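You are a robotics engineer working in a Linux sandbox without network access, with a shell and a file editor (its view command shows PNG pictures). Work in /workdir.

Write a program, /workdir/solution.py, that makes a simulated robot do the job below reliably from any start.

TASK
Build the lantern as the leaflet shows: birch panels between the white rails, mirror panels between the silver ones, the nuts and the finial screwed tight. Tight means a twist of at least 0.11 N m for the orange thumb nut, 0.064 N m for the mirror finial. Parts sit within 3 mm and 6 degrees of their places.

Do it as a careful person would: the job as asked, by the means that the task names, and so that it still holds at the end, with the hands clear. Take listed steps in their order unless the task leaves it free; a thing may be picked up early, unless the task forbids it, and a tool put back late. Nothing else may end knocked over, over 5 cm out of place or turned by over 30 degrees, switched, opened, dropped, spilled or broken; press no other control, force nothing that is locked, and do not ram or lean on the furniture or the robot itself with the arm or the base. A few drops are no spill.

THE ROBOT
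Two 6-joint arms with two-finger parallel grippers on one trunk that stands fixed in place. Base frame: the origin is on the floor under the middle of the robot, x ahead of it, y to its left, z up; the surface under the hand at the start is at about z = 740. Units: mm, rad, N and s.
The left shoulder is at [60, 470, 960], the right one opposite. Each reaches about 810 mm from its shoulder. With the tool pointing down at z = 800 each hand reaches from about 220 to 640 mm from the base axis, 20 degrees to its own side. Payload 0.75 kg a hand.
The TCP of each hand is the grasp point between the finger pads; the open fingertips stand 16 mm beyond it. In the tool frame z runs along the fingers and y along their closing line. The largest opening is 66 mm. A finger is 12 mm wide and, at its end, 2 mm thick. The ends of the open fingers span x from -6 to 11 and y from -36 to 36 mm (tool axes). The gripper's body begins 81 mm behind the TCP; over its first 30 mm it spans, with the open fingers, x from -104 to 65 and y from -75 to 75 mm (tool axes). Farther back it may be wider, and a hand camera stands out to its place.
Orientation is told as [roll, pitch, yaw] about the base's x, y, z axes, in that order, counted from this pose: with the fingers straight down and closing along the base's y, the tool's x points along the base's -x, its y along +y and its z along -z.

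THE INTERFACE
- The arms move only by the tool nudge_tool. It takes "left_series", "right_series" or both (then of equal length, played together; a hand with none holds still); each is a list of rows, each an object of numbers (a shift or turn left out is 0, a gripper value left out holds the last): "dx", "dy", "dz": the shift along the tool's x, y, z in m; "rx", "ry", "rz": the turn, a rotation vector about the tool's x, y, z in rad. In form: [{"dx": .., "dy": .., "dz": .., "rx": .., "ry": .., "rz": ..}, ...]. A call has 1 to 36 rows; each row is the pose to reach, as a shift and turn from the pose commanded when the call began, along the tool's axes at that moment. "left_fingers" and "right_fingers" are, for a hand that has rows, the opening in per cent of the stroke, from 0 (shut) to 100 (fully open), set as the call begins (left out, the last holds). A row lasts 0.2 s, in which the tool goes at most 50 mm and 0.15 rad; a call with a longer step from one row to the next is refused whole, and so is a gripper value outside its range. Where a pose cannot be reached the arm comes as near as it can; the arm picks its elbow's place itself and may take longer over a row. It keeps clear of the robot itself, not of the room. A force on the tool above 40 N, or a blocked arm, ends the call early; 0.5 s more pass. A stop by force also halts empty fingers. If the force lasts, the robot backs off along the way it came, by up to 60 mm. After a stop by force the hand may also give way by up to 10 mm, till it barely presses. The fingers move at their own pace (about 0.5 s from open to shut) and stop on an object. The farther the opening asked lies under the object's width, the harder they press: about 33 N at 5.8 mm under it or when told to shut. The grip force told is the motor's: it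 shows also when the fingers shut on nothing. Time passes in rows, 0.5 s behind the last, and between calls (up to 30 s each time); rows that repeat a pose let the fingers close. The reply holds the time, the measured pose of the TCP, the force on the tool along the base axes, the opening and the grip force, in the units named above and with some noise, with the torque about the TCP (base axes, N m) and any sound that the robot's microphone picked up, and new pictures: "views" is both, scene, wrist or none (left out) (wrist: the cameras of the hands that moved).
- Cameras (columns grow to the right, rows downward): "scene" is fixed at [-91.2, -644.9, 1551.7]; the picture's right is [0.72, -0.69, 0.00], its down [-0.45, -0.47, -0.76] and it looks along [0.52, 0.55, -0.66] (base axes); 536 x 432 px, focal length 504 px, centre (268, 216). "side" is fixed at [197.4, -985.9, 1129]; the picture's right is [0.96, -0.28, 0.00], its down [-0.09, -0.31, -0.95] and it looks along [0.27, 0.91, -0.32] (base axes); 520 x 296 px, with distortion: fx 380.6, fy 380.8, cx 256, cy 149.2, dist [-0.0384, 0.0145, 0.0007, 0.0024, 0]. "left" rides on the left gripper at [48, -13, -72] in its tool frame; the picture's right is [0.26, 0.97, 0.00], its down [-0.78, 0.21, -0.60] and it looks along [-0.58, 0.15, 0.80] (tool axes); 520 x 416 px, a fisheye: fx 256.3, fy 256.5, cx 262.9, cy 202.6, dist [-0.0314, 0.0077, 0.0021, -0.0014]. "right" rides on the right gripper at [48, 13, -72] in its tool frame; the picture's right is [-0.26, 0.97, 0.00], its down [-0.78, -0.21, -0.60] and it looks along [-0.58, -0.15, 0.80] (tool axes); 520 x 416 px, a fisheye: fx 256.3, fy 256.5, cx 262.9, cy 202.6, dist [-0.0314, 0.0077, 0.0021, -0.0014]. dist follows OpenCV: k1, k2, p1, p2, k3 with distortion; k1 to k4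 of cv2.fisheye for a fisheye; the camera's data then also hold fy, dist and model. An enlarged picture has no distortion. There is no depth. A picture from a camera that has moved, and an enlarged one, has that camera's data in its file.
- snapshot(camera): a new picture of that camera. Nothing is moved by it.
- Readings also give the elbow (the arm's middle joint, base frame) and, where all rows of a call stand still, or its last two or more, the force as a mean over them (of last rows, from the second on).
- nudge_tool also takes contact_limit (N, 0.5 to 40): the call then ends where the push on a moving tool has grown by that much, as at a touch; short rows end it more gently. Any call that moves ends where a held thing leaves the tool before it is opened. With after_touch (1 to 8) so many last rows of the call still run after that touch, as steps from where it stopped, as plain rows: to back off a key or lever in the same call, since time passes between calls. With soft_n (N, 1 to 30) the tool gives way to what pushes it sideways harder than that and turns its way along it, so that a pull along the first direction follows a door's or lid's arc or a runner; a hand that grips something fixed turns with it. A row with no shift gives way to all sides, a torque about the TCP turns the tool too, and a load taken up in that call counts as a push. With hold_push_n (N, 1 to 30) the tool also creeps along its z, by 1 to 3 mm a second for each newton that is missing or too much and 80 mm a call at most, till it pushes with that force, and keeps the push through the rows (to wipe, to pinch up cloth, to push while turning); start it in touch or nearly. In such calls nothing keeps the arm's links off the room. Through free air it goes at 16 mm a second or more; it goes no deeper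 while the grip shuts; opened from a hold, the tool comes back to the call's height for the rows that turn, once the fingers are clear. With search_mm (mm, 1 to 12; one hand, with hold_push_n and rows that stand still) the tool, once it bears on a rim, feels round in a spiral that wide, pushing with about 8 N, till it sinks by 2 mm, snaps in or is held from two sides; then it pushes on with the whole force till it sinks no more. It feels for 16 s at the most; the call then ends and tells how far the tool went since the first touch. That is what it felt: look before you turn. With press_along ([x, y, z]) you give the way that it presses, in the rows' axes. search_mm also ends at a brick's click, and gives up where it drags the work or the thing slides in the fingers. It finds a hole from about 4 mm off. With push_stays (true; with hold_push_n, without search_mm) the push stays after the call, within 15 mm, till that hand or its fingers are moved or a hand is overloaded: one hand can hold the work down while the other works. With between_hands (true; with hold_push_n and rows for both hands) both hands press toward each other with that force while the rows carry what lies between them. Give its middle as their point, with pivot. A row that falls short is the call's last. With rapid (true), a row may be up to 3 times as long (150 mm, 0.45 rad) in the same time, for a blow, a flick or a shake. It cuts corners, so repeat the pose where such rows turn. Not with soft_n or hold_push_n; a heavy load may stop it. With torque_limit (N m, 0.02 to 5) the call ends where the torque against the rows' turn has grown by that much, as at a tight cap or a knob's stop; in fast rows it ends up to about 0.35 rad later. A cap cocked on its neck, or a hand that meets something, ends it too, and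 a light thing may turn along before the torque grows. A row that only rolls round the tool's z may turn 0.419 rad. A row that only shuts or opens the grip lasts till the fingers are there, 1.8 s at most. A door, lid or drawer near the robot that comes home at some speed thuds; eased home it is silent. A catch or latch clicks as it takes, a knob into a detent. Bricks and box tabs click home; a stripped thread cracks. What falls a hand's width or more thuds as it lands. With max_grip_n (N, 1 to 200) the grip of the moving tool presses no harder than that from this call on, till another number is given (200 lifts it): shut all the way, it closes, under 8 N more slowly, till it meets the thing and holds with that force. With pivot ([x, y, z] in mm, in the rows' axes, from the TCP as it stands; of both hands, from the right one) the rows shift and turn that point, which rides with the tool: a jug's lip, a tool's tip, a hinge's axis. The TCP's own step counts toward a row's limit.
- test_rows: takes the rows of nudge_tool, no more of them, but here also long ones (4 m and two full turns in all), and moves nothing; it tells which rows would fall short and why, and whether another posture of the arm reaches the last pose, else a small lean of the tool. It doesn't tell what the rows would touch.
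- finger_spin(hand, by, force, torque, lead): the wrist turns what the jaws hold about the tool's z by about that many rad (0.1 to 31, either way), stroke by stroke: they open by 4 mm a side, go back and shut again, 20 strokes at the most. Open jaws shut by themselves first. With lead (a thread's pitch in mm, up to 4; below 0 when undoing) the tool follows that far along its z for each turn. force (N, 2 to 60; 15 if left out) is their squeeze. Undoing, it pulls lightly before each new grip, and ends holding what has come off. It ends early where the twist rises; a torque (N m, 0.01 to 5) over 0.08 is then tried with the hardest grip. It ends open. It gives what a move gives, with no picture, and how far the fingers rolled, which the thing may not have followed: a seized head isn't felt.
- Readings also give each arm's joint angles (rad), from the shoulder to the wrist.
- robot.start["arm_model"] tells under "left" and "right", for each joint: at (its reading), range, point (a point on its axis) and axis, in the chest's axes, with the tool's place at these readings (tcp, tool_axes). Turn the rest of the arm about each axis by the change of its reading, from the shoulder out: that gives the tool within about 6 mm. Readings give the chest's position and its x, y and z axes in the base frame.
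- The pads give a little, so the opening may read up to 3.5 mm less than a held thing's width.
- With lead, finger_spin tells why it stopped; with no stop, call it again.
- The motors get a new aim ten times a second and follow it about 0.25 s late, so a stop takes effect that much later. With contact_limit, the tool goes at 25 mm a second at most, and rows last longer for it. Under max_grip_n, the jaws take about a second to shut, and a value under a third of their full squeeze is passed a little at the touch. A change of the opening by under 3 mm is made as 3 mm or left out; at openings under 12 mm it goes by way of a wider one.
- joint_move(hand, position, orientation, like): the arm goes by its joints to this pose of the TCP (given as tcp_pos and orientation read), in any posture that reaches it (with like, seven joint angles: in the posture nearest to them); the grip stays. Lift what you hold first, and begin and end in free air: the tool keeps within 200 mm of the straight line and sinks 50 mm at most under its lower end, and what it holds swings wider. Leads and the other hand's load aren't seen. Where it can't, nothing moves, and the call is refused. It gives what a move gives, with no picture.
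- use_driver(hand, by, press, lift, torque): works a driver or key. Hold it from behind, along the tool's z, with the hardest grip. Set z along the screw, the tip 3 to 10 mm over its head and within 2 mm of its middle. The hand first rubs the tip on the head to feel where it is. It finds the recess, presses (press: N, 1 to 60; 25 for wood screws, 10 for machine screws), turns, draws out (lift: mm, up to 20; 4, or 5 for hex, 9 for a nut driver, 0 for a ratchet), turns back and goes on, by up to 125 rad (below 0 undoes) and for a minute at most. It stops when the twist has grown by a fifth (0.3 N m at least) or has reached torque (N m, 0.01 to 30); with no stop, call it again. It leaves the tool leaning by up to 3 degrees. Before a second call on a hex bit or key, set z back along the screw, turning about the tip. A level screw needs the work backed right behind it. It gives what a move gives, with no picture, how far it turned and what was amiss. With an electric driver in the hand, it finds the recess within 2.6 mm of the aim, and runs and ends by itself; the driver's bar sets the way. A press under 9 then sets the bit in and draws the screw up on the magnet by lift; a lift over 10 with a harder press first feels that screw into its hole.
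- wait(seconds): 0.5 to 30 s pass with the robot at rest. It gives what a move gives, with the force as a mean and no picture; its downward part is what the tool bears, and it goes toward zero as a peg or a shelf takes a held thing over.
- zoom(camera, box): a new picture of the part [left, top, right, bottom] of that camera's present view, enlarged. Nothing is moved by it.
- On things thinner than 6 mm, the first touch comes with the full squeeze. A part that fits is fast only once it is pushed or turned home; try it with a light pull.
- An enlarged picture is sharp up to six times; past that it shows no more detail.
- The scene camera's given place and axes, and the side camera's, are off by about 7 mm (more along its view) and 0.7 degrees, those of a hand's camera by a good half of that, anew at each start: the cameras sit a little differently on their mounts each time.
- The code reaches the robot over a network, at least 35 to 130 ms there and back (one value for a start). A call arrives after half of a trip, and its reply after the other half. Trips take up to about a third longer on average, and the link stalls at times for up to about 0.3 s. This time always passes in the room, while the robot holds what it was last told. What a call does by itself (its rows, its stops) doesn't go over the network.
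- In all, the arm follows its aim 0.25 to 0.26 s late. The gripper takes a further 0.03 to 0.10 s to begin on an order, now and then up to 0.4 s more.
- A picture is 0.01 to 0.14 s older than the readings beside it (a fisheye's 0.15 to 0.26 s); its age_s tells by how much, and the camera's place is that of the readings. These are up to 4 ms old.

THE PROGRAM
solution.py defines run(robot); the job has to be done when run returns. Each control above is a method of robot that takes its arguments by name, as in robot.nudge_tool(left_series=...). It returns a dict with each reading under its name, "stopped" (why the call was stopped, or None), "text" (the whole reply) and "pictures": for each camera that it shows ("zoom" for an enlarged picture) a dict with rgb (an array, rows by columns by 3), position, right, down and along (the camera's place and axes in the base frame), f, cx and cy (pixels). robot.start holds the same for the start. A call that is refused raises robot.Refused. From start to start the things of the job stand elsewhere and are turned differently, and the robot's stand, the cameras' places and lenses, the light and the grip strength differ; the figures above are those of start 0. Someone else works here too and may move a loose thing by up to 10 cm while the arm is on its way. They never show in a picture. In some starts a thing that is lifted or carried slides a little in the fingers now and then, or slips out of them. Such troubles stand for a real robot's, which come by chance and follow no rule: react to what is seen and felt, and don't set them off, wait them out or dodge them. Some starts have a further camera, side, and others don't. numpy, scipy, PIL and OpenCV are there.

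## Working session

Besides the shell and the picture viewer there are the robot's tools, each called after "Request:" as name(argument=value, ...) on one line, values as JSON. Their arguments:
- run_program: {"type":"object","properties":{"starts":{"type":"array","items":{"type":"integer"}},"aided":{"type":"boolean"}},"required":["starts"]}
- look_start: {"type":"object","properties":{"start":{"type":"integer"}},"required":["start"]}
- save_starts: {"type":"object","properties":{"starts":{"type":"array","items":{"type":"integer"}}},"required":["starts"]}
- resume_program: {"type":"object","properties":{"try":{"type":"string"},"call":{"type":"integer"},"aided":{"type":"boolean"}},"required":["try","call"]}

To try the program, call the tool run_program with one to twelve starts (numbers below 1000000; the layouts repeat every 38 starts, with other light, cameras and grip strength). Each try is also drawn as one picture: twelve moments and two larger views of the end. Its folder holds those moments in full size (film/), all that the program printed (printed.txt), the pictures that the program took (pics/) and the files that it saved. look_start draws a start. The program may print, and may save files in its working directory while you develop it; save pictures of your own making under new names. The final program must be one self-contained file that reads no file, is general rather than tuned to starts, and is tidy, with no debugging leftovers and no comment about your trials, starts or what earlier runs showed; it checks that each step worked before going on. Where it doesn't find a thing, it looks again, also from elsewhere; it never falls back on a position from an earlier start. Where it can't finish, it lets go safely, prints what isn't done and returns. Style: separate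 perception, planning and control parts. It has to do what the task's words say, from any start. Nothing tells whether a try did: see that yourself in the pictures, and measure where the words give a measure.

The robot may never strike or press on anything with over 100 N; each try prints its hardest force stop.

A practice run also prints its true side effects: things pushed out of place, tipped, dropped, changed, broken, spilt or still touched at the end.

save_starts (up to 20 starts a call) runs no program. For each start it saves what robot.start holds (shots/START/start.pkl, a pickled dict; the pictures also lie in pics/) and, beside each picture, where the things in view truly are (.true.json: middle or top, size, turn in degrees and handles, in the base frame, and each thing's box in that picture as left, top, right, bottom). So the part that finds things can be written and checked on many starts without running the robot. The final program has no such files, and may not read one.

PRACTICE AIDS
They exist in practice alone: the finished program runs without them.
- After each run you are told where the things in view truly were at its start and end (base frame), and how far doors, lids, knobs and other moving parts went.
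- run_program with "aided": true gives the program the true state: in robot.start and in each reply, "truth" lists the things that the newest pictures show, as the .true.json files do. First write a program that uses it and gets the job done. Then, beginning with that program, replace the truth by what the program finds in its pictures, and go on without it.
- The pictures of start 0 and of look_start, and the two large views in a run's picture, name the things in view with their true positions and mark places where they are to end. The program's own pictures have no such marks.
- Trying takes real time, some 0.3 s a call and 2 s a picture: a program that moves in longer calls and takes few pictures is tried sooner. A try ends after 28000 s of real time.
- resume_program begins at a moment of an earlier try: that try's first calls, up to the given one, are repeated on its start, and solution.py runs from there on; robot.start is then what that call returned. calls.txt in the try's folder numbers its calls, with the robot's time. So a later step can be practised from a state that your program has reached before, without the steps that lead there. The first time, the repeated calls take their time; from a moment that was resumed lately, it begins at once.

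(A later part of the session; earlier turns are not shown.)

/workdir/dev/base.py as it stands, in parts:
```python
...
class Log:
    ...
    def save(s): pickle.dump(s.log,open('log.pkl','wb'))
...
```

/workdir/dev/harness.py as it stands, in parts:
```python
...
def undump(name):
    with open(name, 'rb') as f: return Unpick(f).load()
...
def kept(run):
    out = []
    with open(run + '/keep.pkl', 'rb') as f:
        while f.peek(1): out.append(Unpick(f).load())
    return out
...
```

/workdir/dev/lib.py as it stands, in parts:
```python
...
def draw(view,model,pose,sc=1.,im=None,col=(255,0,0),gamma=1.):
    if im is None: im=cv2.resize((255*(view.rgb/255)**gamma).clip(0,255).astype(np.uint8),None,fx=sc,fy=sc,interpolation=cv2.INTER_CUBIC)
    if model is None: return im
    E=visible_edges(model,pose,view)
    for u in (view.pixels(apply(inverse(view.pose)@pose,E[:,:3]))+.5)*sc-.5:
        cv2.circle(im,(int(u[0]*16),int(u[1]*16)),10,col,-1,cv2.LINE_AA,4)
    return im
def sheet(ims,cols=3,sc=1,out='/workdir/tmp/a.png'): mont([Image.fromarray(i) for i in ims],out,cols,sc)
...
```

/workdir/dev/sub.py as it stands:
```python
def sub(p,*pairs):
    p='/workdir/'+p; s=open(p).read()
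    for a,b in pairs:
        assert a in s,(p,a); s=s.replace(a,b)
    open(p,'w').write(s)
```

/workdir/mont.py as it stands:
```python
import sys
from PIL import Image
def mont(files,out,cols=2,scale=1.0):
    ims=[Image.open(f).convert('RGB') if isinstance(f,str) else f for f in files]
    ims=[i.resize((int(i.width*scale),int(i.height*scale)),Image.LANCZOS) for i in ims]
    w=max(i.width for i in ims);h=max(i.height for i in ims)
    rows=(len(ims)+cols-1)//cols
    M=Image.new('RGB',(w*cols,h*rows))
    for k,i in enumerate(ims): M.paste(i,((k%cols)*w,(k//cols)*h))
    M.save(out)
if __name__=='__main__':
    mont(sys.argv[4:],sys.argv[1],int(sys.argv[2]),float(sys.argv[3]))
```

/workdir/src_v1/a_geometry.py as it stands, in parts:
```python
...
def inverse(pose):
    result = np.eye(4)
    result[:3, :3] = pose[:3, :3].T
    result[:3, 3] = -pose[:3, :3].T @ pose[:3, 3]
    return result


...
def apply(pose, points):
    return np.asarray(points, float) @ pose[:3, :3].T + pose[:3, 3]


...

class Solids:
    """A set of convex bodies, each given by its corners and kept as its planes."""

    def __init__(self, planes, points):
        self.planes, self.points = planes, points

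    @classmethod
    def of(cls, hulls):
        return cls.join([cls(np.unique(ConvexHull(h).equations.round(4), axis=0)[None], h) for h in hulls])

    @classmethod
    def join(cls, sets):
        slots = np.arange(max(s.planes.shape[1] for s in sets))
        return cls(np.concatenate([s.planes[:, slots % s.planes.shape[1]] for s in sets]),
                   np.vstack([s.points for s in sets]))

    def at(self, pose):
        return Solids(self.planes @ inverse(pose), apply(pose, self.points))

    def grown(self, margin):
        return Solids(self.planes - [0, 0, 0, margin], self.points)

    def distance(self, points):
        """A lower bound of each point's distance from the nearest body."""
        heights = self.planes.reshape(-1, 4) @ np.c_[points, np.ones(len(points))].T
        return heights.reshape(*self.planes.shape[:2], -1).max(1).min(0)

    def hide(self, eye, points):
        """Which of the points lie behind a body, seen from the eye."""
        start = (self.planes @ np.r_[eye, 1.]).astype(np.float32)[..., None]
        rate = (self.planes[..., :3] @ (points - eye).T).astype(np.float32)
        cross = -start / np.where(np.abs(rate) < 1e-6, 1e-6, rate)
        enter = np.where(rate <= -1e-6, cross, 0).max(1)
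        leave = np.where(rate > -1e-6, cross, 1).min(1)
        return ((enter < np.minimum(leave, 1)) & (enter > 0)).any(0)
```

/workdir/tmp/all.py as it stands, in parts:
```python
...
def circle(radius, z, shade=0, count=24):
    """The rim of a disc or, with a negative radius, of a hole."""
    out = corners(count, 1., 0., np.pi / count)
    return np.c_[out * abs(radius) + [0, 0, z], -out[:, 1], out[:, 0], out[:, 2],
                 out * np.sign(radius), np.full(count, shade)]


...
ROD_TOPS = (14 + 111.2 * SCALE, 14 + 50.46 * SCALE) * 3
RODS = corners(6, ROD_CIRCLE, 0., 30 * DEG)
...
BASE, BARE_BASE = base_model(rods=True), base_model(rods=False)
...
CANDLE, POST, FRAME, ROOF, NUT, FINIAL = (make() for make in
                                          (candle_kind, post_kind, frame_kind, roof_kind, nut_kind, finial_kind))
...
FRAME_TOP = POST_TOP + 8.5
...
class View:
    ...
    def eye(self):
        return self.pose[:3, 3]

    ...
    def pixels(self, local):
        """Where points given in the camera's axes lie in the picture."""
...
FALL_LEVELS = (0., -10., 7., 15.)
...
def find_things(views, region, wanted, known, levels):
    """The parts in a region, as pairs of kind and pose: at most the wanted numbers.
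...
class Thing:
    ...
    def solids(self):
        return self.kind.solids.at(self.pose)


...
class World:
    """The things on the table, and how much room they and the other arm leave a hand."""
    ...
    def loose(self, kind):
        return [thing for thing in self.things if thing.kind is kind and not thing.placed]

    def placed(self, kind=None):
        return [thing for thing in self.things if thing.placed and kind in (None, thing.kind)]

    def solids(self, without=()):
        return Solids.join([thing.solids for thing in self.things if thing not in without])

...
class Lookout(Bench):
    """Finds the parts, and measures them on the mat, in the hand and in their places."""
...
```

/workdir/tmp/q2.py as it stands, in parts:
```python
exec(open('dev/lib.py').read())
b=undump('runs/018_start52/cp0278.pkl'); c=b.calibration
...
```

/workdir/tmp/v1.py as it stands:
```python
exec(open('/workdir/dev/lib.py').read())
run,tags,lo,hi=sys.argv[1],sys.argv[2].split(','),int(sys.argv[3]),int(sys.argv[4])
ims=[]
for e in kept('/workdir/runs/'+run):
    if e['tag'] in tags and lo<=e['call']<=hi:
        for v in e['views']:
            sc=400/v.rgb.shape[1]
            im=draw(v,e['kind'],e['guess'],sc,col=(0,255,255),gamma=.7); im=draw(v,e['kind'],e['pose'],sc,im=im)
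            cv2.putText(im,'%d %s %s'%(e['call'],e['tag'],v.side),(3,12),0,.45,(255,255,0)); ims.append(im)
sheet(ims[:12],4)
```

View /workdir/tmp/a.png

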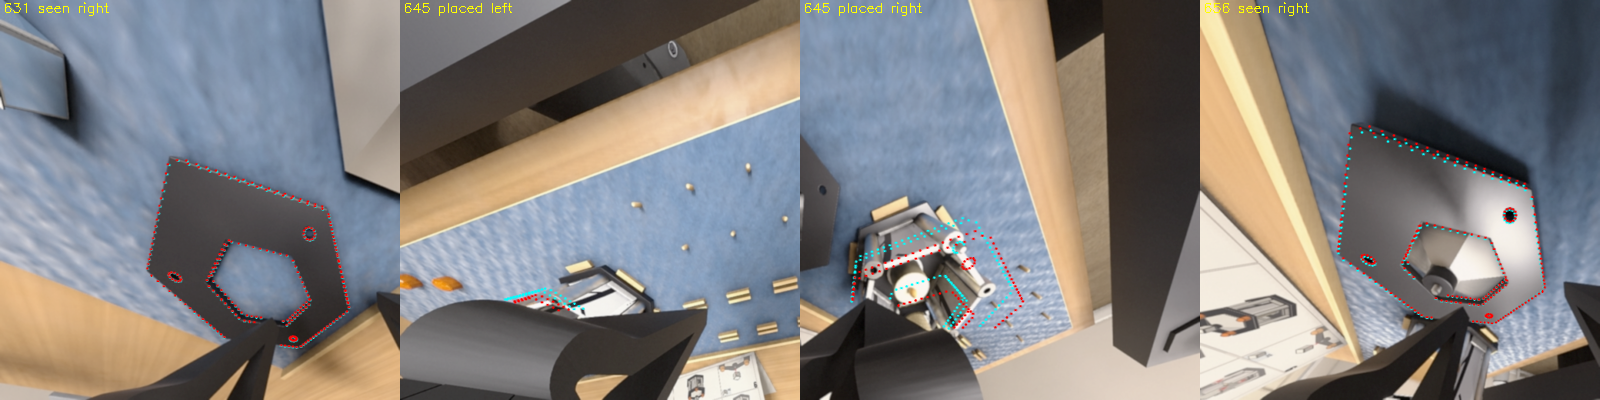

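```bash
cd /workdir
grep -n "Solids(" src/*.py dev/*.py | grep -v "^src/a_geo"; sed -n 1,131p src/a_geometry.py | grep -n "^def \|^[A-Z]" ; sed -n '/^FINGER/,$p' src/b_robot.py
```

```text
3:The file has five parts: geometry, models (of the robot and of the kit),
5:Units are mm, rad, N and s. A pose is a 4 x 4 matrix; a twist is a shift and a
17:DEG = np.pi / 180
24:def shift(x=0., y=0., z=0.):
28:def turn_x(angle):
33:def turn_y(angle):
38:def turn_z(angle):
43:def from_twist(twist):
49:def to_twist(pose):
59:def inverse(pose):
66:def adjoint(pose):
74:def carry(pose, cov):
80:def spread(shifts, turns):
85:def apply(pose, points):
89:def blend(start, end, share):
93:def gap(a, b):
99:def heading(vector):
103:def levelled(pose, height=None):
108:def corners(count, radius, z, start=0.):
113:def prism(count, radius, low, high, start=0.):
117:def box(xs, ys, zs):
121:def surface(hull, step=5.):
FINGERTIP = 18.5
PAD = np.array([3., 0., 14.])


def lean(azimuth, tilt, roll=0.):
    """The tool's orientation with the fingers tilted from straight down toward an azimuth."""
    return turn_z(azimuth) @ turn_y(-tilt) @ TOOL_DOWN @ turn_z(roll)


def chain(side, q):
    """The joints' axes, a point on each, and the pose of the tool."""
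    sign = SIGN[side]
    steps = (turn_z(sign * q[0]), turn_y(q[1]), shift(ELBOW_OFFSET, 0, LINK) @ turn_y(q[2]),
             shift(z=LINK) @ turn_z(sign * q[3]), turn_y(q[4]), turn_z(sign * q[5]))
    pose, axes, points = shift(*SHOULDER[side]), [], []
    for step, column in zip(steps, (2, 1, 1, 2, 1, 2)):
        pose = pose @ step
        axes.append(pose[:3, column] * (sign if column == 2 else 1))
        points.append(pose[:3, 3])
    return np.array(axes), np.array(points), pose @ shift(z=HAND)


def forward(side, q):
    return chain(side, q)[2]


def jacobian(side, q):
    """The tool's twist, in its own axes, for a turn of each joint."""
    axes, points, tool = chain(side, q)
    return np.r_[(np.cross(axes, tool[:3, 3] - points) @ tool[:3, :3]).T, (axes @ tool[:3, :3]).T]


def backward(side, tool):
    """The joint angles for a pose of the tool, elbow up; None out of reach."""
    wrist = tool[:3, 3] - HAND * tool[:3, 2] - SHOULDER[side]
    upper, kink = np.hypot(ELBOW_OFFSET, LINK), np.arctan2(ELBOW_OFFSET, LINK)
    cosine = (wrist @ wrist - upper ** 2 - LINK ** 2) / (2 * upper * LINK)
    if abs(cosine) > 1:
        return None
    bend, waist = np.arccos(cosine), heading(wrist)
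    shoulder = (np.arctan2(np.hypot(*wrist[:2]), wrist[2]) - kink
                - np.arctan2(LINK * np.sin(bend), upper + LINK * cosine))
    rest = (turn_z(waist) @ turn_y(shoulder + bend + kink)).T @ tool
    sign = SIGN[side]
    return np.array([sign * waist, shoulder, bend + kink, sign * heading(rest[:2, 2]),
                     np.arccos(np.clip(rest[2, 2], -1, 1)), sign * np.arctan2(rest[2, 1], -rest[2, 0])])


def weight_torques(side, q):
    """The torque (N m) that the arm's own weight puts on each joint."""
    axes, points, tool = chain(side, q)
    elbow, wrist = points[2], points[3]
    masses = np.array([0, 0.8, 0.35, 0.4, 0.15, 0.55])
    centres = np.array([points[0], (points[0] + elbow) / 2, elbow + (wrist - elbow) / 3,
                        elbow + (wrist - elbow) * 5 / 6, apply(tool, [0, 0, -147]), apply(tool, [-10, 0, -95])])
    beyond = np.cumsum(masses[::-1])[::-1, None]
    moments = np.cumsum((masses[:, None] * centres)[::-1], axis=0)[::-1] - beyond * points
    return 9.81e-3 * (moments[:, 0] * axes[:, 1] - moments[:, 1] * axes[:, 0])


def camera_mount(side):
    """Where a hand's camera is meant to sit in the tool's axes."""
    sign = SIGN[side]
    mount = shift(48.5, 13 * sign, -72)
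    mount[:3, :3] = [[-.2549 * sign, -.776, -.5771], [.967, -.2038 * sign, -.153 * sign], [0, -.597, .8022]]
    u, _, v = np.linalg.svd(mount[:3, :3])
    mount[:3, :3] = u @ v
    return mount


FINGER_HULLS = [np.vstack([box((-2, 8), (0, 2), (FINGERTIP,)), box((-23.5, 20.5), (5.5, 28), (-43,))]),
                np.vstack([box((-24, 20), (2, 28), (-81, -41)), box((30,), (2, 28), (-64, -52))])]
PALM_HULLS = {side: [box((-35, 30), (-75, 75), (-110, -81)),
                     box((30, 66), (13 * SIGN[side] - 13, 13 * SIGN[side] + 13), (-102, -76)),
                     box((-112, -30), (-25, 25), (-147, -98)),
                     box((-35, 35), (-45, 45), (-235, -110))] for side in SIDES}
FINGER = Solids.of(FINGER_HULLS)
PALM = {side: Solids.of(PALM_HULLS[side]) for side in SIDES}
FINGER_SKIN = np.vstack([surface(hull, 10.) for hull in FINGER_HULLS])
PALM_SKIN = {side: np.vstack([surface(hull, 14.) for hull in PALM_HULLS[side]]) for side in SIDES}
# The front of the robot's body, with the room that the robot keeps round it.
BODY_SKIN = surface(box((100, 178), (-420, 420), (770, 836)), 16.)


def fingers(opening):
    one = FINGER.at(shift(y=opening / 2))
    return Solids.join([one, one.at(np.diag([1., -1, 1, 1]))])


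def hand_solids(side, opening):
    return Solids.join([fingers(opening), PALM[side]])


def hand_skin(side, opening):
    one = FINGER_SKIN + [0, opening / 2, 0]
    return np.vstack([one, one * [1, -1, 1], PALM_SKIN[side]])
```

```bash
cd /workdir && python3 - <<'EOF'
exec(open('/workdir/dev/sub.py').read())
s=open('src/a_geometry.py').read()
i=s.index('class Solids:')
s=s[:i]+'''class Solids:
    """A set of convex bodies, kept as their planes, their corners and a ball round each."""

    def __init__(self, planes, points, balls):
        self.planes, self.points, self.balls = planes, points, balls

    @classmethod
    def of(cls, hulls):
        def body(hull):
            middle = (hull.min(0) + hull.max(0)) / 2
            ball = np.r_[middle, np.linalg.norm(hull - middle, axis=1).max()]
            return cls(np.unique(ConvexHull(hull).equations.round(4), axis=0)[None], hull, ball[None])

        return cls.join([body(hull) for hull in hulls])

    @classmethod
    def join(cls, sets):
        slots = np.arange(max(s.planes.shape[1] for s in sets))
        return cls(np.concatenate([s.planes[:, slots % s.planes.shape[1]] for s in sets]),
                   np.vstack([s.points for s in sets]), np.vstack([s.balls for s in sets]))

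    def at(self, pose):
        balls = np.column_stack([apply(pose, self.balls[:, :3]), self.balls[:, 3]])
        return Solids(self.planes @ inverse(pose), apply(pose, self.points), balls)

    def grown(self, margin):
        return Solids(self.planes - [0, 0, 0, margin], self.points, self.balls + [0, 0, 0, 2 * max(margin, 0)])

    def distance(self, points):
        """A lower bound of each point's distance from the nearest body."""
        heights = self.planes.reshape(-1, 4) @ np.c_[points, np.ones(len(points))].T
        return heights.reshape(*self.planes.shape[:2], -1).max(1).min(0)

    def hide(self, eye, points):
        """Which of the points lie behind a body, seen from the eye."""
        rays, middles = (points - eye).astype(np.float32), (self.balls[:, :3] - eye).astype(np.float32)
        lengths, dots = (rays ** 2).sum(1) + 1e-6, middles @ rays.T
        shares = np.clip(dots / lengths, 0, 1)
        near = shares * (shares * lengths - 2 * dots) < (self.balls[:, 3] ** 2 - (middles ** 2).sum(1))[:, None]
        hidden = np.zeros(len(points), bool)
        for body in np.flatnonzero(near.any(1)):
            planes, some = self.planes[body], np.flatnonzero(near[body] & ~hidden)
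            rate = planes[:, :3] @ rays[some].T
            cross = -(planes[:, :3] @ eye + planes[:, 3])[:, None] / np.where(np.abs(rate) < 1e-6, 1e-6, rate)
            enter = np.where(rate <= -1e-6, cross, 0).max(0)
            leave = np.where(rate > -1e-6, cross, 1).min(0)
            hidden[some] = (enter < np.minimum(leave, 1)) & (enter > 0)
        return hidden
'''
open('src/a_geometry.py','w').write(s)
open('dev/lib.py','a').write('''
def _balls(self,d):
    self.__dict__.update(d)
    if 'balls' not in d:
        B=[]
        for P in self.planes:
            p=self.points[(self.points@P[:,:3].T+P[:,3]).max(1)<.7]
            if not len(p): B.append([0,0,0,1e4]); continue
            m=(p.min(0)+p.max(0))/2; B.append([*m,np.linalg.norm(p-m,axis=1).max()+4])
        self.balls=np.array(B)
Solids.__setstate__=_balls
''')
EOF
cat > tmp/f1.py <<'EOF'
exec(open('/workdir/dev/lib.py').read())
import resource
run=sys.argv[1]; want=[int(a) for a in sys.argv[2].split(',')]
for e in kept('/workdir/runs/'+run):
    if e['tag']=='stock' and e['call'] in want:
        t0=time.time(); w=World(None); w.things=e['things']; R=e['root']
        print('==',e['call'],len(e['views']),{k.name:v for k,v in e['wanted'].items()})
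        among=[v.among(w.solids()) for v in e['views']]
        taken=Solids.join([w.solids(),Solids.of([Lookout.OFF_TABLE@R[:3,:3].T])])
        levels=None if len(sys.argv)>3 else FALL_LEVELS+(FRAME_TOP,)*len(w.placed(FRAME))
        T=find_things(among,e['region'],e['wanted'],taken,levels)
        for k,p in T: print('GOT',k.name,apply(inverse(R),apply(p,(0,0,k.height/2))),p[2,:3])
        print('time',time.time()-t0,resource.getrusage(0).ru_maxrss//1000)
EOF
grep -n " missing " runs/018_start117/log.txt | cut -c1-100; OMP_NUM_THREADS=1 python3 tmp/f1.py 018_start117 336,535,563 | cut -c1-120 | head -70
```

```text
84:  67  104.3 missing {}
331: 335  471.4 missing {'birch panel': 1}
375: 360  513.1 missing {}
549: 534  754.7 missing {}
575: 548  782.8 missing {}
600: 562  811.1 missing {'mirror panel': 1}
642: 588  856.3 missing {'mirror panel': 1}
691: 612  912.8 missing {'mirror panel': 1}
742: 638  978.0 missing {'mirror panel': 1}
```

```bash
cd /workdir && OMP_NUM_THREADS=1 python3 tmp/f1.py 018_start117 335,360,534,562 | cut -c1-120 | head -70
```

```text
== 335 4 {'birch panel': 1}
cand birch panel 0.00 1.00 0.86 0.78 0.71 [310.44 144.43   0.31]
cand birch panel 0.00 1.00 0.56 0.33 0.19 [207.14 123.66   0.03]
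cand birch panel 15.00 1.00 0.58 0.69 0.57 [305.84  48.11   4.82]
cand birch panel 15.00 1.00 0.56 0.63 0.24 [309.05 142.91  13.37]
found birch panel 1.64 [310.44 144.43   0.  ] 1.00 1 -5.04
found mirror panel 1.17 [305.84  48.11   4.82] 1.00 0 -4.11
time 3.7156896591186523 982
== 360 12 {'birch panel': 1}
cand birch panel 0.00 1.00 0.79 0.80 0.72 [309.9  144.84   0.15]
cand birch panel 0.00 1.00 0.60 0.24 0.13 [196.67 -30.95   0.08]
cand birch panel 0.00 1.00 0.55 0.45 0.32 [-317.3    11.43   -0.01]
cand birch panel -10.00 1.00 0.59 0.24 0.15 [198.   -35.88  -9.9 ]
cand birch panel 7.00 1.00 0.61 0.28 0.12 [194.11 -28.31   8.5 ]
cand birch panel 7.00 1.00 0.60 0.22 0.09 [176.5  -38.62   7.65]
cand birch panel 15.00 1.00 0.61 0.22 0.09 [167.4  -39.12  16.99]
cand birch panel 15.00 1.00 0.61 0.76 0.36 [309.3  144.82  14.69]
cand birch panel 15.00 1.00 0.60 0.25 0.11 [192.69 -25.23  14.26]
cand birch panel -10.00 0.00 0.42 0.41 0.35 [-390.18 -146.01   -7.37]
cand birch panel -10.00 0.00 0.40 0.49 0.35 [247.22 356.69  -7.17]
cand birch panel -10.00 0.00 0.40 0.41 0.34 [342.26 332.47  -7.54]
cand birch panel 15.00 0.00 0.34 0.52 0.29 [-443.18  -94.51   16.49]
found birch panel 1.59 [309.9  144.84   0.  ] 1.00 1 -5.20
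found birch panel 1.26 [309.3  144.82  14.69] 1.00 1 0.61
found mirror panel 1.00 [-317.3    11.43    0.  ] 1.00 0 29.20
found mirror panel 0.80 [-387.79 -144.17    2.45] 0.00 0 2.78
found mirror panel 0.79 [247.22 356.69  -7.55] 0.00 0 24.43
GOT birch panel [467.38 473.99 810.99] [ 0. -0.  1.]
time 18.60138201713562 1074
== 534 4 {'mirror panel': 1}
cand birch panel 0.00 1.00 0.85 0.68 0.62 [309.47  44.48   0.09]
cand birch panel 0.00 1.00 0.61 0.24 0.07 [146.59 -77.61   0.  ]
cand birch panel -10.00 1.00 0.60 0.23 0.08 [147.95 -80.2  -10.  ]
cand birch panel -10.00 1.00 0.49 0.46 0.17 [310.16  45.61  -9.99]
cand birch panel 7.00 1.00 0.60 0.23 0.07 [148.92 -73.71   7.27]
cand birch panel 7.00 1.00 0.56 0.75 0.65 [309.99  44.66   2.11]
cand birch panel 7.00 1.00 0.53 0.31 0.13 [218.36  35.36   6.32]
cand birch panel 15.00 1.00 0.59 0.30 0.09 [162.6  -63.41  14.94]
cand birch panel 15.00 1.00 0.54 0.62 0.29 [308.58  43.57  13.45]
found mirror panel 1.53 [309.47  44.48   0.  ] 1.00 1 -5.19
found mirror panel 1.21 [309.99  44.66   2.11] 1.00 1 -3.19
GOT mirror panel [552.51 424.89 798.41] [-0.02 -0.    1.  ]
time 3.10191011428833 1074
== 562 4 {'mirror panel': 1}
cand birch panel 0.00 1.00 0.86 0.00 0.00 [308.67  45.13   0.  ]
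cand birch panel 0.00 1.00 0.60 0.23 0.07 [146.46 -77.97   0.03]
cand birch panel -10.00 1.00 0.60 0.24 0.08 [152.15 -77.88 -10.  ]
cand birch panel -10.00 1.00 0.52 0.46 0.20 [309.87  45.79  -9.99]
cand birch panel 7.00 1.00 0.59 0.23 0.08 [149.42 -73.94   7.24]
cand birch panel 7.00 1.00 0.59 0.80 0.70 [309.45  45.11   2.32]
cand birch panel 7.00 1.00 0.54 0.31 0.13 [218.65  35.28   5.81]
cand birch panel 15.00 1.00 0.62 0.24 0.08 [180.25 -53.64  15.36]
cand birch panel 15.00 1.00 0.54 0.80 0.53 [308.82  44.54   4.27]
cand birch panel -10.00 0.00 0.39 0.41 0.37 [435.97  65.59  -7.5 ]
found mirror panel 1.29 [309.45  45.11   2.32] 1.00 1 -4.06
found mirror panel 1.23 [308.82  44.54   4.27] 1.00 1 -3.44
GOT mirror panel [552.37 424.59 800.53] [-0.02  0.01  1.  ]
time 3.487335443496704 1074
```

```bash
cd /workdir && cat > tmp/q3.py <<'EOF'
exec(open('dev/lib.py').read())
import glob
run='runs/018_start52'
b=undump(sorted(glob.glob(run+'/cp*.pkl'))[1]); posts=[t.pose for t in b.world.loose(POST)]
ims=[]
for e in kept(run):
    if e['tag']=='stock' and e['call'] in (437,457):
        for v in e['views'][:2]:
            im=draw(v,None,None,3)
            for p in posts:
                for z,c in ((0,(255,0,0)),(10,(0,255,0)),(20,(255,255,0))):
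                    u=(v.pixels(apply(inverse(v.pose)@p,np.array([0,0,z])))+.5)*3-.5; cv2.circle(im,tuple(int(x) for x in u),2,c,-1)
            c=np.mean([v.pixels(apply(inverse(v.pose),p[:3,3])) for p in posts[:6]],0)*3
            x,y=np.clip(c.astype(int)-300,0,[960,648]); ims.append(im[y:y+600,x:x+600])
sheet(ims[:2],2)
EOF
python3 tmp/q3.py
```

```text
(no output)
```

View /workdir/tmp/a.png

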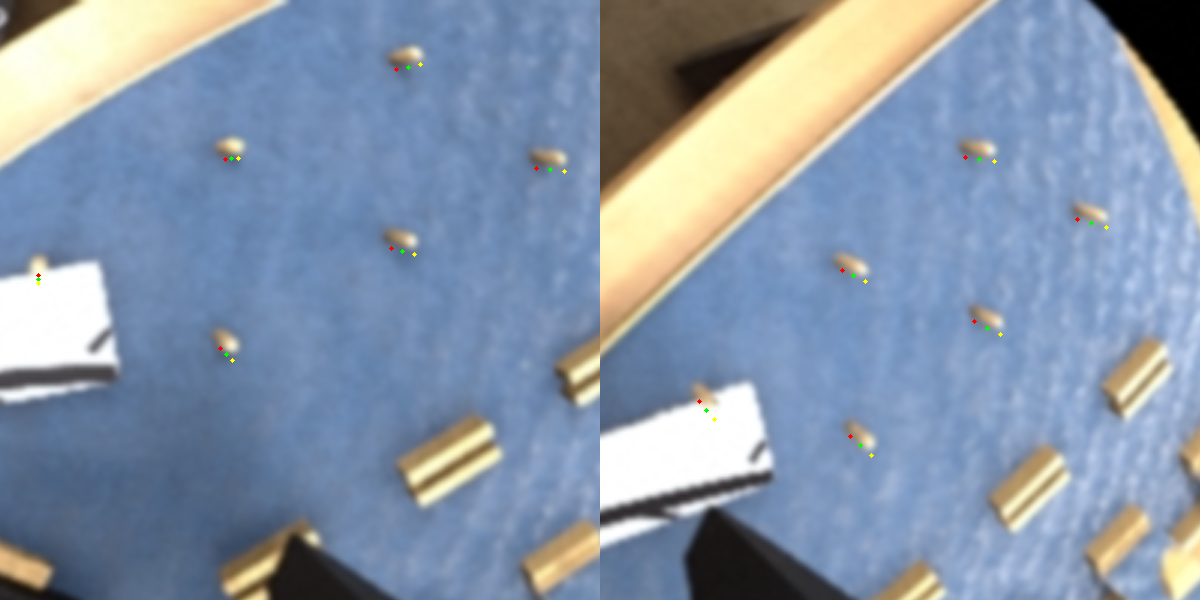

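```bash
cd /workdir && python3 tmp/v1.py 018_start117 held 405 480; awk '$1>=404 && $1<=411' runs/018_start117/log.txt | cut -c1-150;  awk '$1>=392 && $1<=398' runs/018_start52/log.txt | cut -c1-150; python3 - <<'EOF'
from PIL import Image
im=Image.open('/workdir/tmp/a.png'); im.crop((0,0,1600,400)).save('/workdir/tmp/a.png')
EOF
```

```text
 404  604.3 gripped 3.90 [-0.61  1.75 -0.97  0.4   0.14 -0.06] 20.50
 406  611.1 travel left 11 14.00 True
 406  611.1 watch 2.20 False
 407  615.0 travel right 3 5.31 True
 409  617.5 anchor left 0.56 743 [-0.03  0.46 -0.17 -0.01  0.01  0.16]
 410  617.5 anchor right 0.84 135 [-0.29 -0.36 -0.63  0.    0.05  0.  ]
 410  617.5 held mirror panel 0.76 70 [3.77 0.77 0.51] [-2.61 -1.47  1.13] [0.37 1.11 1.45]
 411  619.5 aim left [ 1.08  0.   -3.85] 13.30
 392  632.5 gripped 3.80 [ 0.34 -0.   -1.04  0.21 -0.01 -0.23] 33.10
 394  636.8 travel right 11 11.10 True
 394  636.8 watch 0.96 False
 395  639.8 travel left 1 8.40 True
 397  642.4 anchor left 0.00 0 [0. 0. 0. 0. 0. 0.]
 398  642.4 anchor right 0.79 858 [ 0.74 -0.11 -0.12  0.11 -0.04  0.08]
 398  642.4 held birch panel 0.93 80 [ 0.39 -0.32 -0.12] [0.1  0.06 0.17] [0.18 0.51 1.31]
```

View /workdir/tmp/a.png

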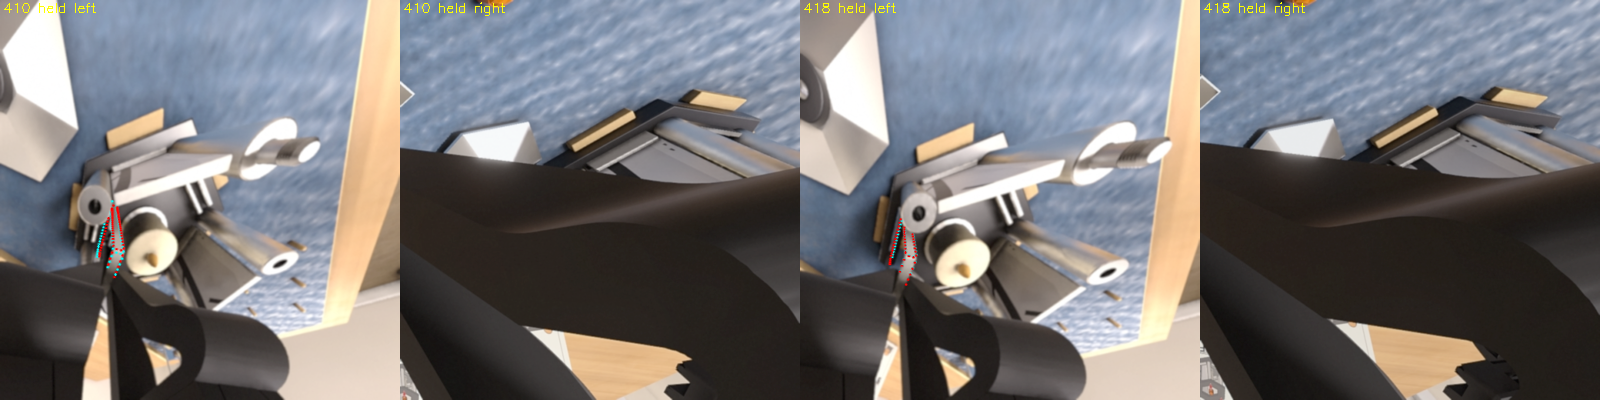

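```bash
cd /workdir && F='aim|travel|found|cand |anchor|stroke|back|CHECKP'; grep -vE "$F" runs/018_start382/log.txt | awk '$1>=226 && $1<=350' | cut -c1-150; echo; grep -vE "$F" runs/018_start384/log.txt | awk '$1>=240' | cut -c1-150; python3 tmp/v1.py 018_start382 seen,held,placed 240 300
```

```text
 226  346.8 gripped 14.00 [-0.53 -2.44 -1.32 -0.76  0.81 -0.25] 25.50
 228  350.0 DROPPED post [201.33 193.54 105.56] 2 14
 230  351.7 TROUBLE the post slipped out of the fingers
 242  363.8 missing {}
 242  363.8 PLAN post left 0.38 20.00 True [ 0.   65.13 15.8 ] 0.00
 244  375.9 seen post 0.83 0.66 114 [-0.34 -0.99 -0.47 -0.47 -0.25  2.8 ]
 251  383.5 gripped 14.00 [-0.52 -1.54 -0.75 -0.39  0.86  0.24] 25.90
 253  389.2 watch 2.68 True
 256  390.3 held post 0.70 172 [-0.18 -2.05 -0.97] [ 0.23 -1.27  0.  ] [0.15 0.11 0.18]
 261  396.3 PECK post (0, 0) [ 0.53  1.5  -4.43] [-0.27  1.44 -0.13]
 262  398.1 lower 32.43 [-0.31 -0.23 17.75] [-0.04  0.08  0.09] [2.1, -1.8, 2.3]
 263  399.7 lower 12.80 [-0.94 -0.4   0.04] [-0.11  0.03 -0.  ] [0.6, -0.1, 7.7]
 269  404.3 placed post 0.80 218 [-0.58 -0.38 -0.12 -0.15  0.26  0.01] [0.28 0.11 0.11]
 269  404.3 PLAN post left 1.06 30.00 True [-56.4   32.56  15.8 ] 0.00
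 271  410.9 seen post 0.72 0.62 114 [ 0.1   1.49  0.2   0.31  0.17 -2.52]
 276  416.8 gripped 14.00 [ 0.27 -0.27 -1.25 -0.25 -0.87  0.25] 26.20
 279  426.4 watch 2.84 True
 282  427.5 held post 0.82 151 [ 0.22  1.88 -0.75] [-0.2   1.89  0.  ] [0.25 0.15 0.25]
 286  432.5 PECK post (0, 0) [-0.22 -0.46  0.95] [-0.34  0.93 -0.44]
 289  434.1 held post 0.80 155 [ 0.76  0.86 -0.02] [0.17 0.82 0.  ] [0.25 0.14 0.22]
 298  442.8 PECK post (0, 0) [-0.4  -1.93  1.63] [ 0.17  1.71 -0.32]
 301  444.3 held post 0.77 155 [-0.08 -0.02  0.17] [ 0.02 -0.   -0.  ] [0.24 0.14 0.22]
 306  449.7 PECK post (1, 0) [-1.01 -0.7   1.12] [-0.2   0.84 -0.07]
 309  451.3 held post 0.76 156 [ 0.55  1.12 -0.76] [-0.14  1.46  0.01] [0.3  0.15 0.2 ]
 313  456.1 PECK post (-1, 0) [0.15 0.36 0.49] [0.12 0.85 0.21]
 316  457.7 held post 0.76 154 [ 0.32 -0.08  0.53] [ 0.15 -0.33  0.  ] [0.24 0.14 0.21]
 322  464.9 PECK post (0, 1) [-0.21 -0.98  1.26] [0.11 0.32 0.03]
 325  466.5 held post 0.75 155 [0.02 0.27 0.17] [-0.04 -0.07 -0.  ] [0.24 0.14 0.22]
 329  471.4 PECK post (0, -1) [-1.39 -0.62  1.72] [ 0.    0.3  -0.06]
 332  472.9 held post 0.73 154 [ 0.08 -0.09 -0.05] [0.02 0.1  0.  ] [0.24 0.14 0.22]
 332  472.9 TROUBLE the post doesn't go into its place
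 337  478.3 DROPPED post [-55.91  31.56 151.82] 1 1
 339  480.4 TROUBLE the post slipped out of the fingers
 345  483.4 placed post 0.51 198 [ 3.75 -3.03  1.54 -0.08  0.48 -0.  ] [0.22 0.29 0.22]
 345  483.4 PLAN post right 0.67 20.00 True [-56.4   32.56  15.8 ] 0.00
 348  490.5 seen post 0.42 0.17 95 [-1.72 -3.31  0.17  0.2   0.52 -1.86]
 348  490.5 TROUBLE the post isn't where it was

 240  378.4 DROPPED post [ 99.58 159.8  149.98] 5 11
 241  379.4 TEXT nudge_tool None heard: thud
 242  380.4 TROUBLE the post slipped out of the fingers
 254  392.1 missing {}
 254  392.1 PLAN post left 0.34 10.00 True [ 0.   65.13 15.8 ] 0.00
 256  403.9 seen post 0.85 0.12 46 [ 0.43 -0.38  0.06  0.07  0.09 -4.42]
 256  403.9 TROUBLE the post isn't where it was
 268  417.0 missing {}
 268  417.0 PLAN post left 0.35 10.00 True [ 0.   65.13 15.8 ] 0.00
 270  429.1 seen post 0.84 0.75 85 [ 0.41 -0.45  0.08 -0.27 -0.04  6.3 ]
 279  438.1 gripped 14.60 [-0.12 -0.02  0.   -1.44  0.69  0.46] 33.10
 281  443.8 DROPPED post [ 33.34  85.63 152.48] 14 18
 282  444.7 TEXT nudge_tool None heard: thud
 283  445.6 TROUBLE the post slipped out of the fingers
 295  456.3 missing {}
 295  456.3 PLAN post left 0.20 10.00 True [ 0.   65.13 15.8 ] 0.00
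 297  466.8 seen post 0.92 0.78 114 [ 0.6   0.37  0.16  0.18 -0.26 -6.6 ]
 302  472.8 gripped 14.60 [-1.35  0.07 -0.47 -0.22  1.05 -0.24] 32.70
 304  477.4 watch 2.67 False
 308  480.0 held post 0.77 159 [-0.63 -0.19 -0.98] [-0.62 -0.77 -0.  ] [0.14 0.13 0.23]
 318  489.8 PECK post (0, 0) [-0.08  1.48 -4.93] [-0.04  1.51  0.47]
 319  491.5 lower 31.94 [ 0.13 -0.53 16.45] [ 0.02  0.19 -0.3 ] [0.3, -0.3, 3.0]
 320  493.1 lower 12.80 [ 0.06 -1.26 -0.77] [ 0.05 -0.08 -0.29] [-1.7, 1.1, 8.1]
 326  498.8 placed post 0.70 220 [ 0.31  0.29 -0.09  0.19  0.02  0.  ] [0.17 0.15 0.16]
 326  498.8 PLAN post left 0.35 10.00 True [-56.4   32.56  15.8 ] 0.00
 328  502.3 seen post 0.08 0.00 114 [ 3.29 -4.06  0.    0.02  0.01  3.47]
 328  502.3 TROUBLE the post isn't where it was
 340  516.2 missing {'post': 1}
```

View /workdir/tmp/a.png

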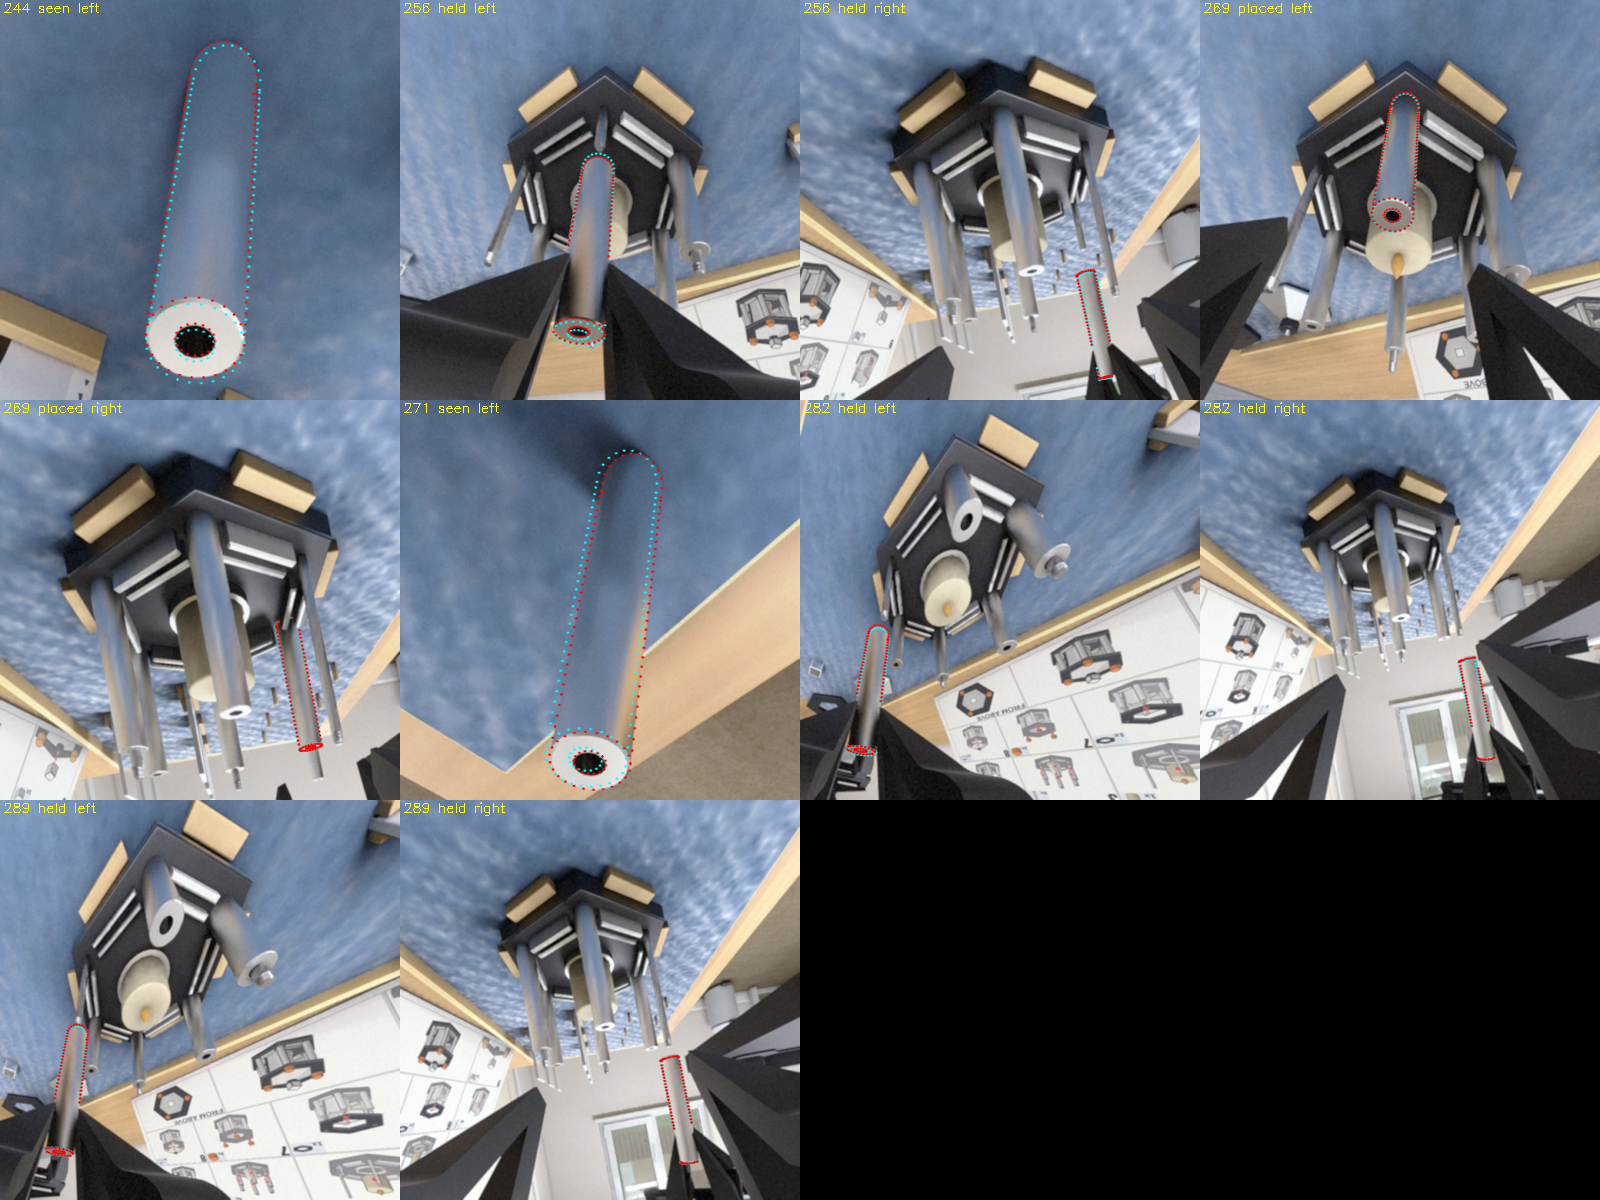

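```bash
cd /workdir && cat > tmp/s2.py <<'EOF'
import re,glob,sys,numpy as np,collections
C=collections.defaultdict(list)
for d in sorted(glob.glob('runs/%s_start*'%sys.argv[1])):
    cur=None
    for l in open(d+'/log.txt'):
        m=re.match(r'\s*(\d+)\s+\S+ PLAN (.*?) (left|right) \S+ (\S+) (True|False) \[(.*?)\]',l)
        if m:
            p=np.array(m[6].split(),float); k=m[2].split()[-1]
            if k=='post': k+=str(int(round((np.degrees(np.arctan2(p[1],p[0]))-30)/60))%2)
            cur=[d.split('start')[1]+':'+m[1],0]
            if m[5]=='True': C[k].append(cur)
        if ' PECK ' in l: cur[1]+=1
for k,v in C.items(): print(k,len(v),'first time',sum(n==1 for _,n in v),[x for x in v if x[1]>1])
EOF
python3 tmp/s2.py 018
cat > tmp/q4.py <<'EOF'
exec(open('dev/lib.py').read())
run,cs,rod=sys.argv[1],[int(a) for a in sys.argv[2].split(',')],int(sys.argv[3]); ims=[]
for e in kept('runs/'+run):
    if e['tag']=='held' and e['call'] in cs:
        for v in e['views']:
            tip=RODS[rod]+[0,0,ROD_TOPS[rod]]; sc=4
            im=draw(v,e['kind'],e['pose'],sc,gamma=.8); vv=copy.copy(v); vv.blockers=None; im=draw(vv,BASE,np.eye(4),sc,im=im,col=(0,255,0))
            u=((v.pixels(apply(inverse(v.pose),tip))+.5)*sc).astype(int); cv2.circle(im,tuple(u),3,(255,255,0),-1)
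            im=np.pad(im,((200,200),(200,200),(0,0))); ims.append(im[u[1]:u[1]+400,u[0]:u[0]+400].copy()); print(e['call'],v.side,v.eye,v.rgb.shape)
sheet(ims,4)
EOF
python3 tmp/q4.py 018_start382 282,289,316,325 2; awk '$1>=280 && $1<=299' runs/018_start382/log.txt | cut -c1-120
```

```text
candle 17 first time 7 [['132:71', 2]]
post0 24 first time 21 [['382:269', 6]]
post1 29 first time 23 [['47:182', 2]]
panel 34 first time 23 [['117:397', 7], ['132:308', 2]]
frame 6 first time 2 [['132:640', 4]]
nut 9 first time 6 [['127:577', 2], ['132:698', 2], ['47:829', 3]]
roof 3 first time 3 []
finial 3 first time 3 []
282 left [-26.55 109.27 268.08] (520, 520, 3)
282 right [-210.51 -136.38  177.09] (520, 520, 3)
289 left [-23.04 109.89 252.71] (520, 520, 3)
289 right [-210.4  -136.04  177.29] (520, 520, 3)
316 left [-24.22 112.31 250.02] (520, 520, 3)
316 right [-210.15 -136.3   177.76] (520, 520, 3)
325 left [-23.95 111.16 250.59] (520, 520, 3)
325 right [-210.2  -136.23  177.85] (520, 520, 3)
 281  427.5 anchor left 0.78 988 [ 0.62 -0.49  0.01  0.02 -0.04  0.13]
 282  427.5 anchor right 0.79 808 [ 0.17  0.61  0.04  0.04 -0.02 -0.06]
 282  427.5 held post 0.82 151 [ 0.22  1.88 -0.75] [-0.2   1.89  0.  ] [0.25 0.15 0.25]
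 283  429.6 aim left [-1.43  0.   -0.59] 11.15
 284  430.4 aim left [-0.52  0.   -0.18] 13.53
 285  431.2 aim left [-0.15  0.    0.42] 8.31
 286  432.5 PECK post (0, 0) [-0.22 -0.46  0.95] [-0.34  0.93 -0.44]
 288  434.1 anchor left 0.76 951 [ 0.15 -0.45  0.06  0.02 -0.02  0.12]
 289  434.1 anchor right 0.77 809 [ 0.    0.62 -0.06  0.04  0.   -0.1 ]
 289  434.1 held post 0.80 155 [ 0.76  0.86 -0.02] [0.17 0.82 0.  ] [0.25 0.14 0.22]
 289  434.1 aim left [ 1.71  0.   -2.19] 14.26
 290  435.6 aim left [-0.72  0.   -0.01] 8.18
 291  436.4 aim left [-1.27  0.    0.02] 8.79
 292  437.2 aim left [-0.43  0.    0.53] 8.18
 293  438.0 aim left [0.04 0.   0.56] 8.21
 294  438.8 aim left [ 0.14  0.   -0.78] 7.85
 295  439.5 aim left [ 0.43  0.   -0.63] 11.12
 296  440.3 aim left [0.17 0.   0.69] 13.08
 298  442.8 PECK post (0, 0) [-0.4  -1.93  1.63] [ 0.17  1.71 -0.32]
```

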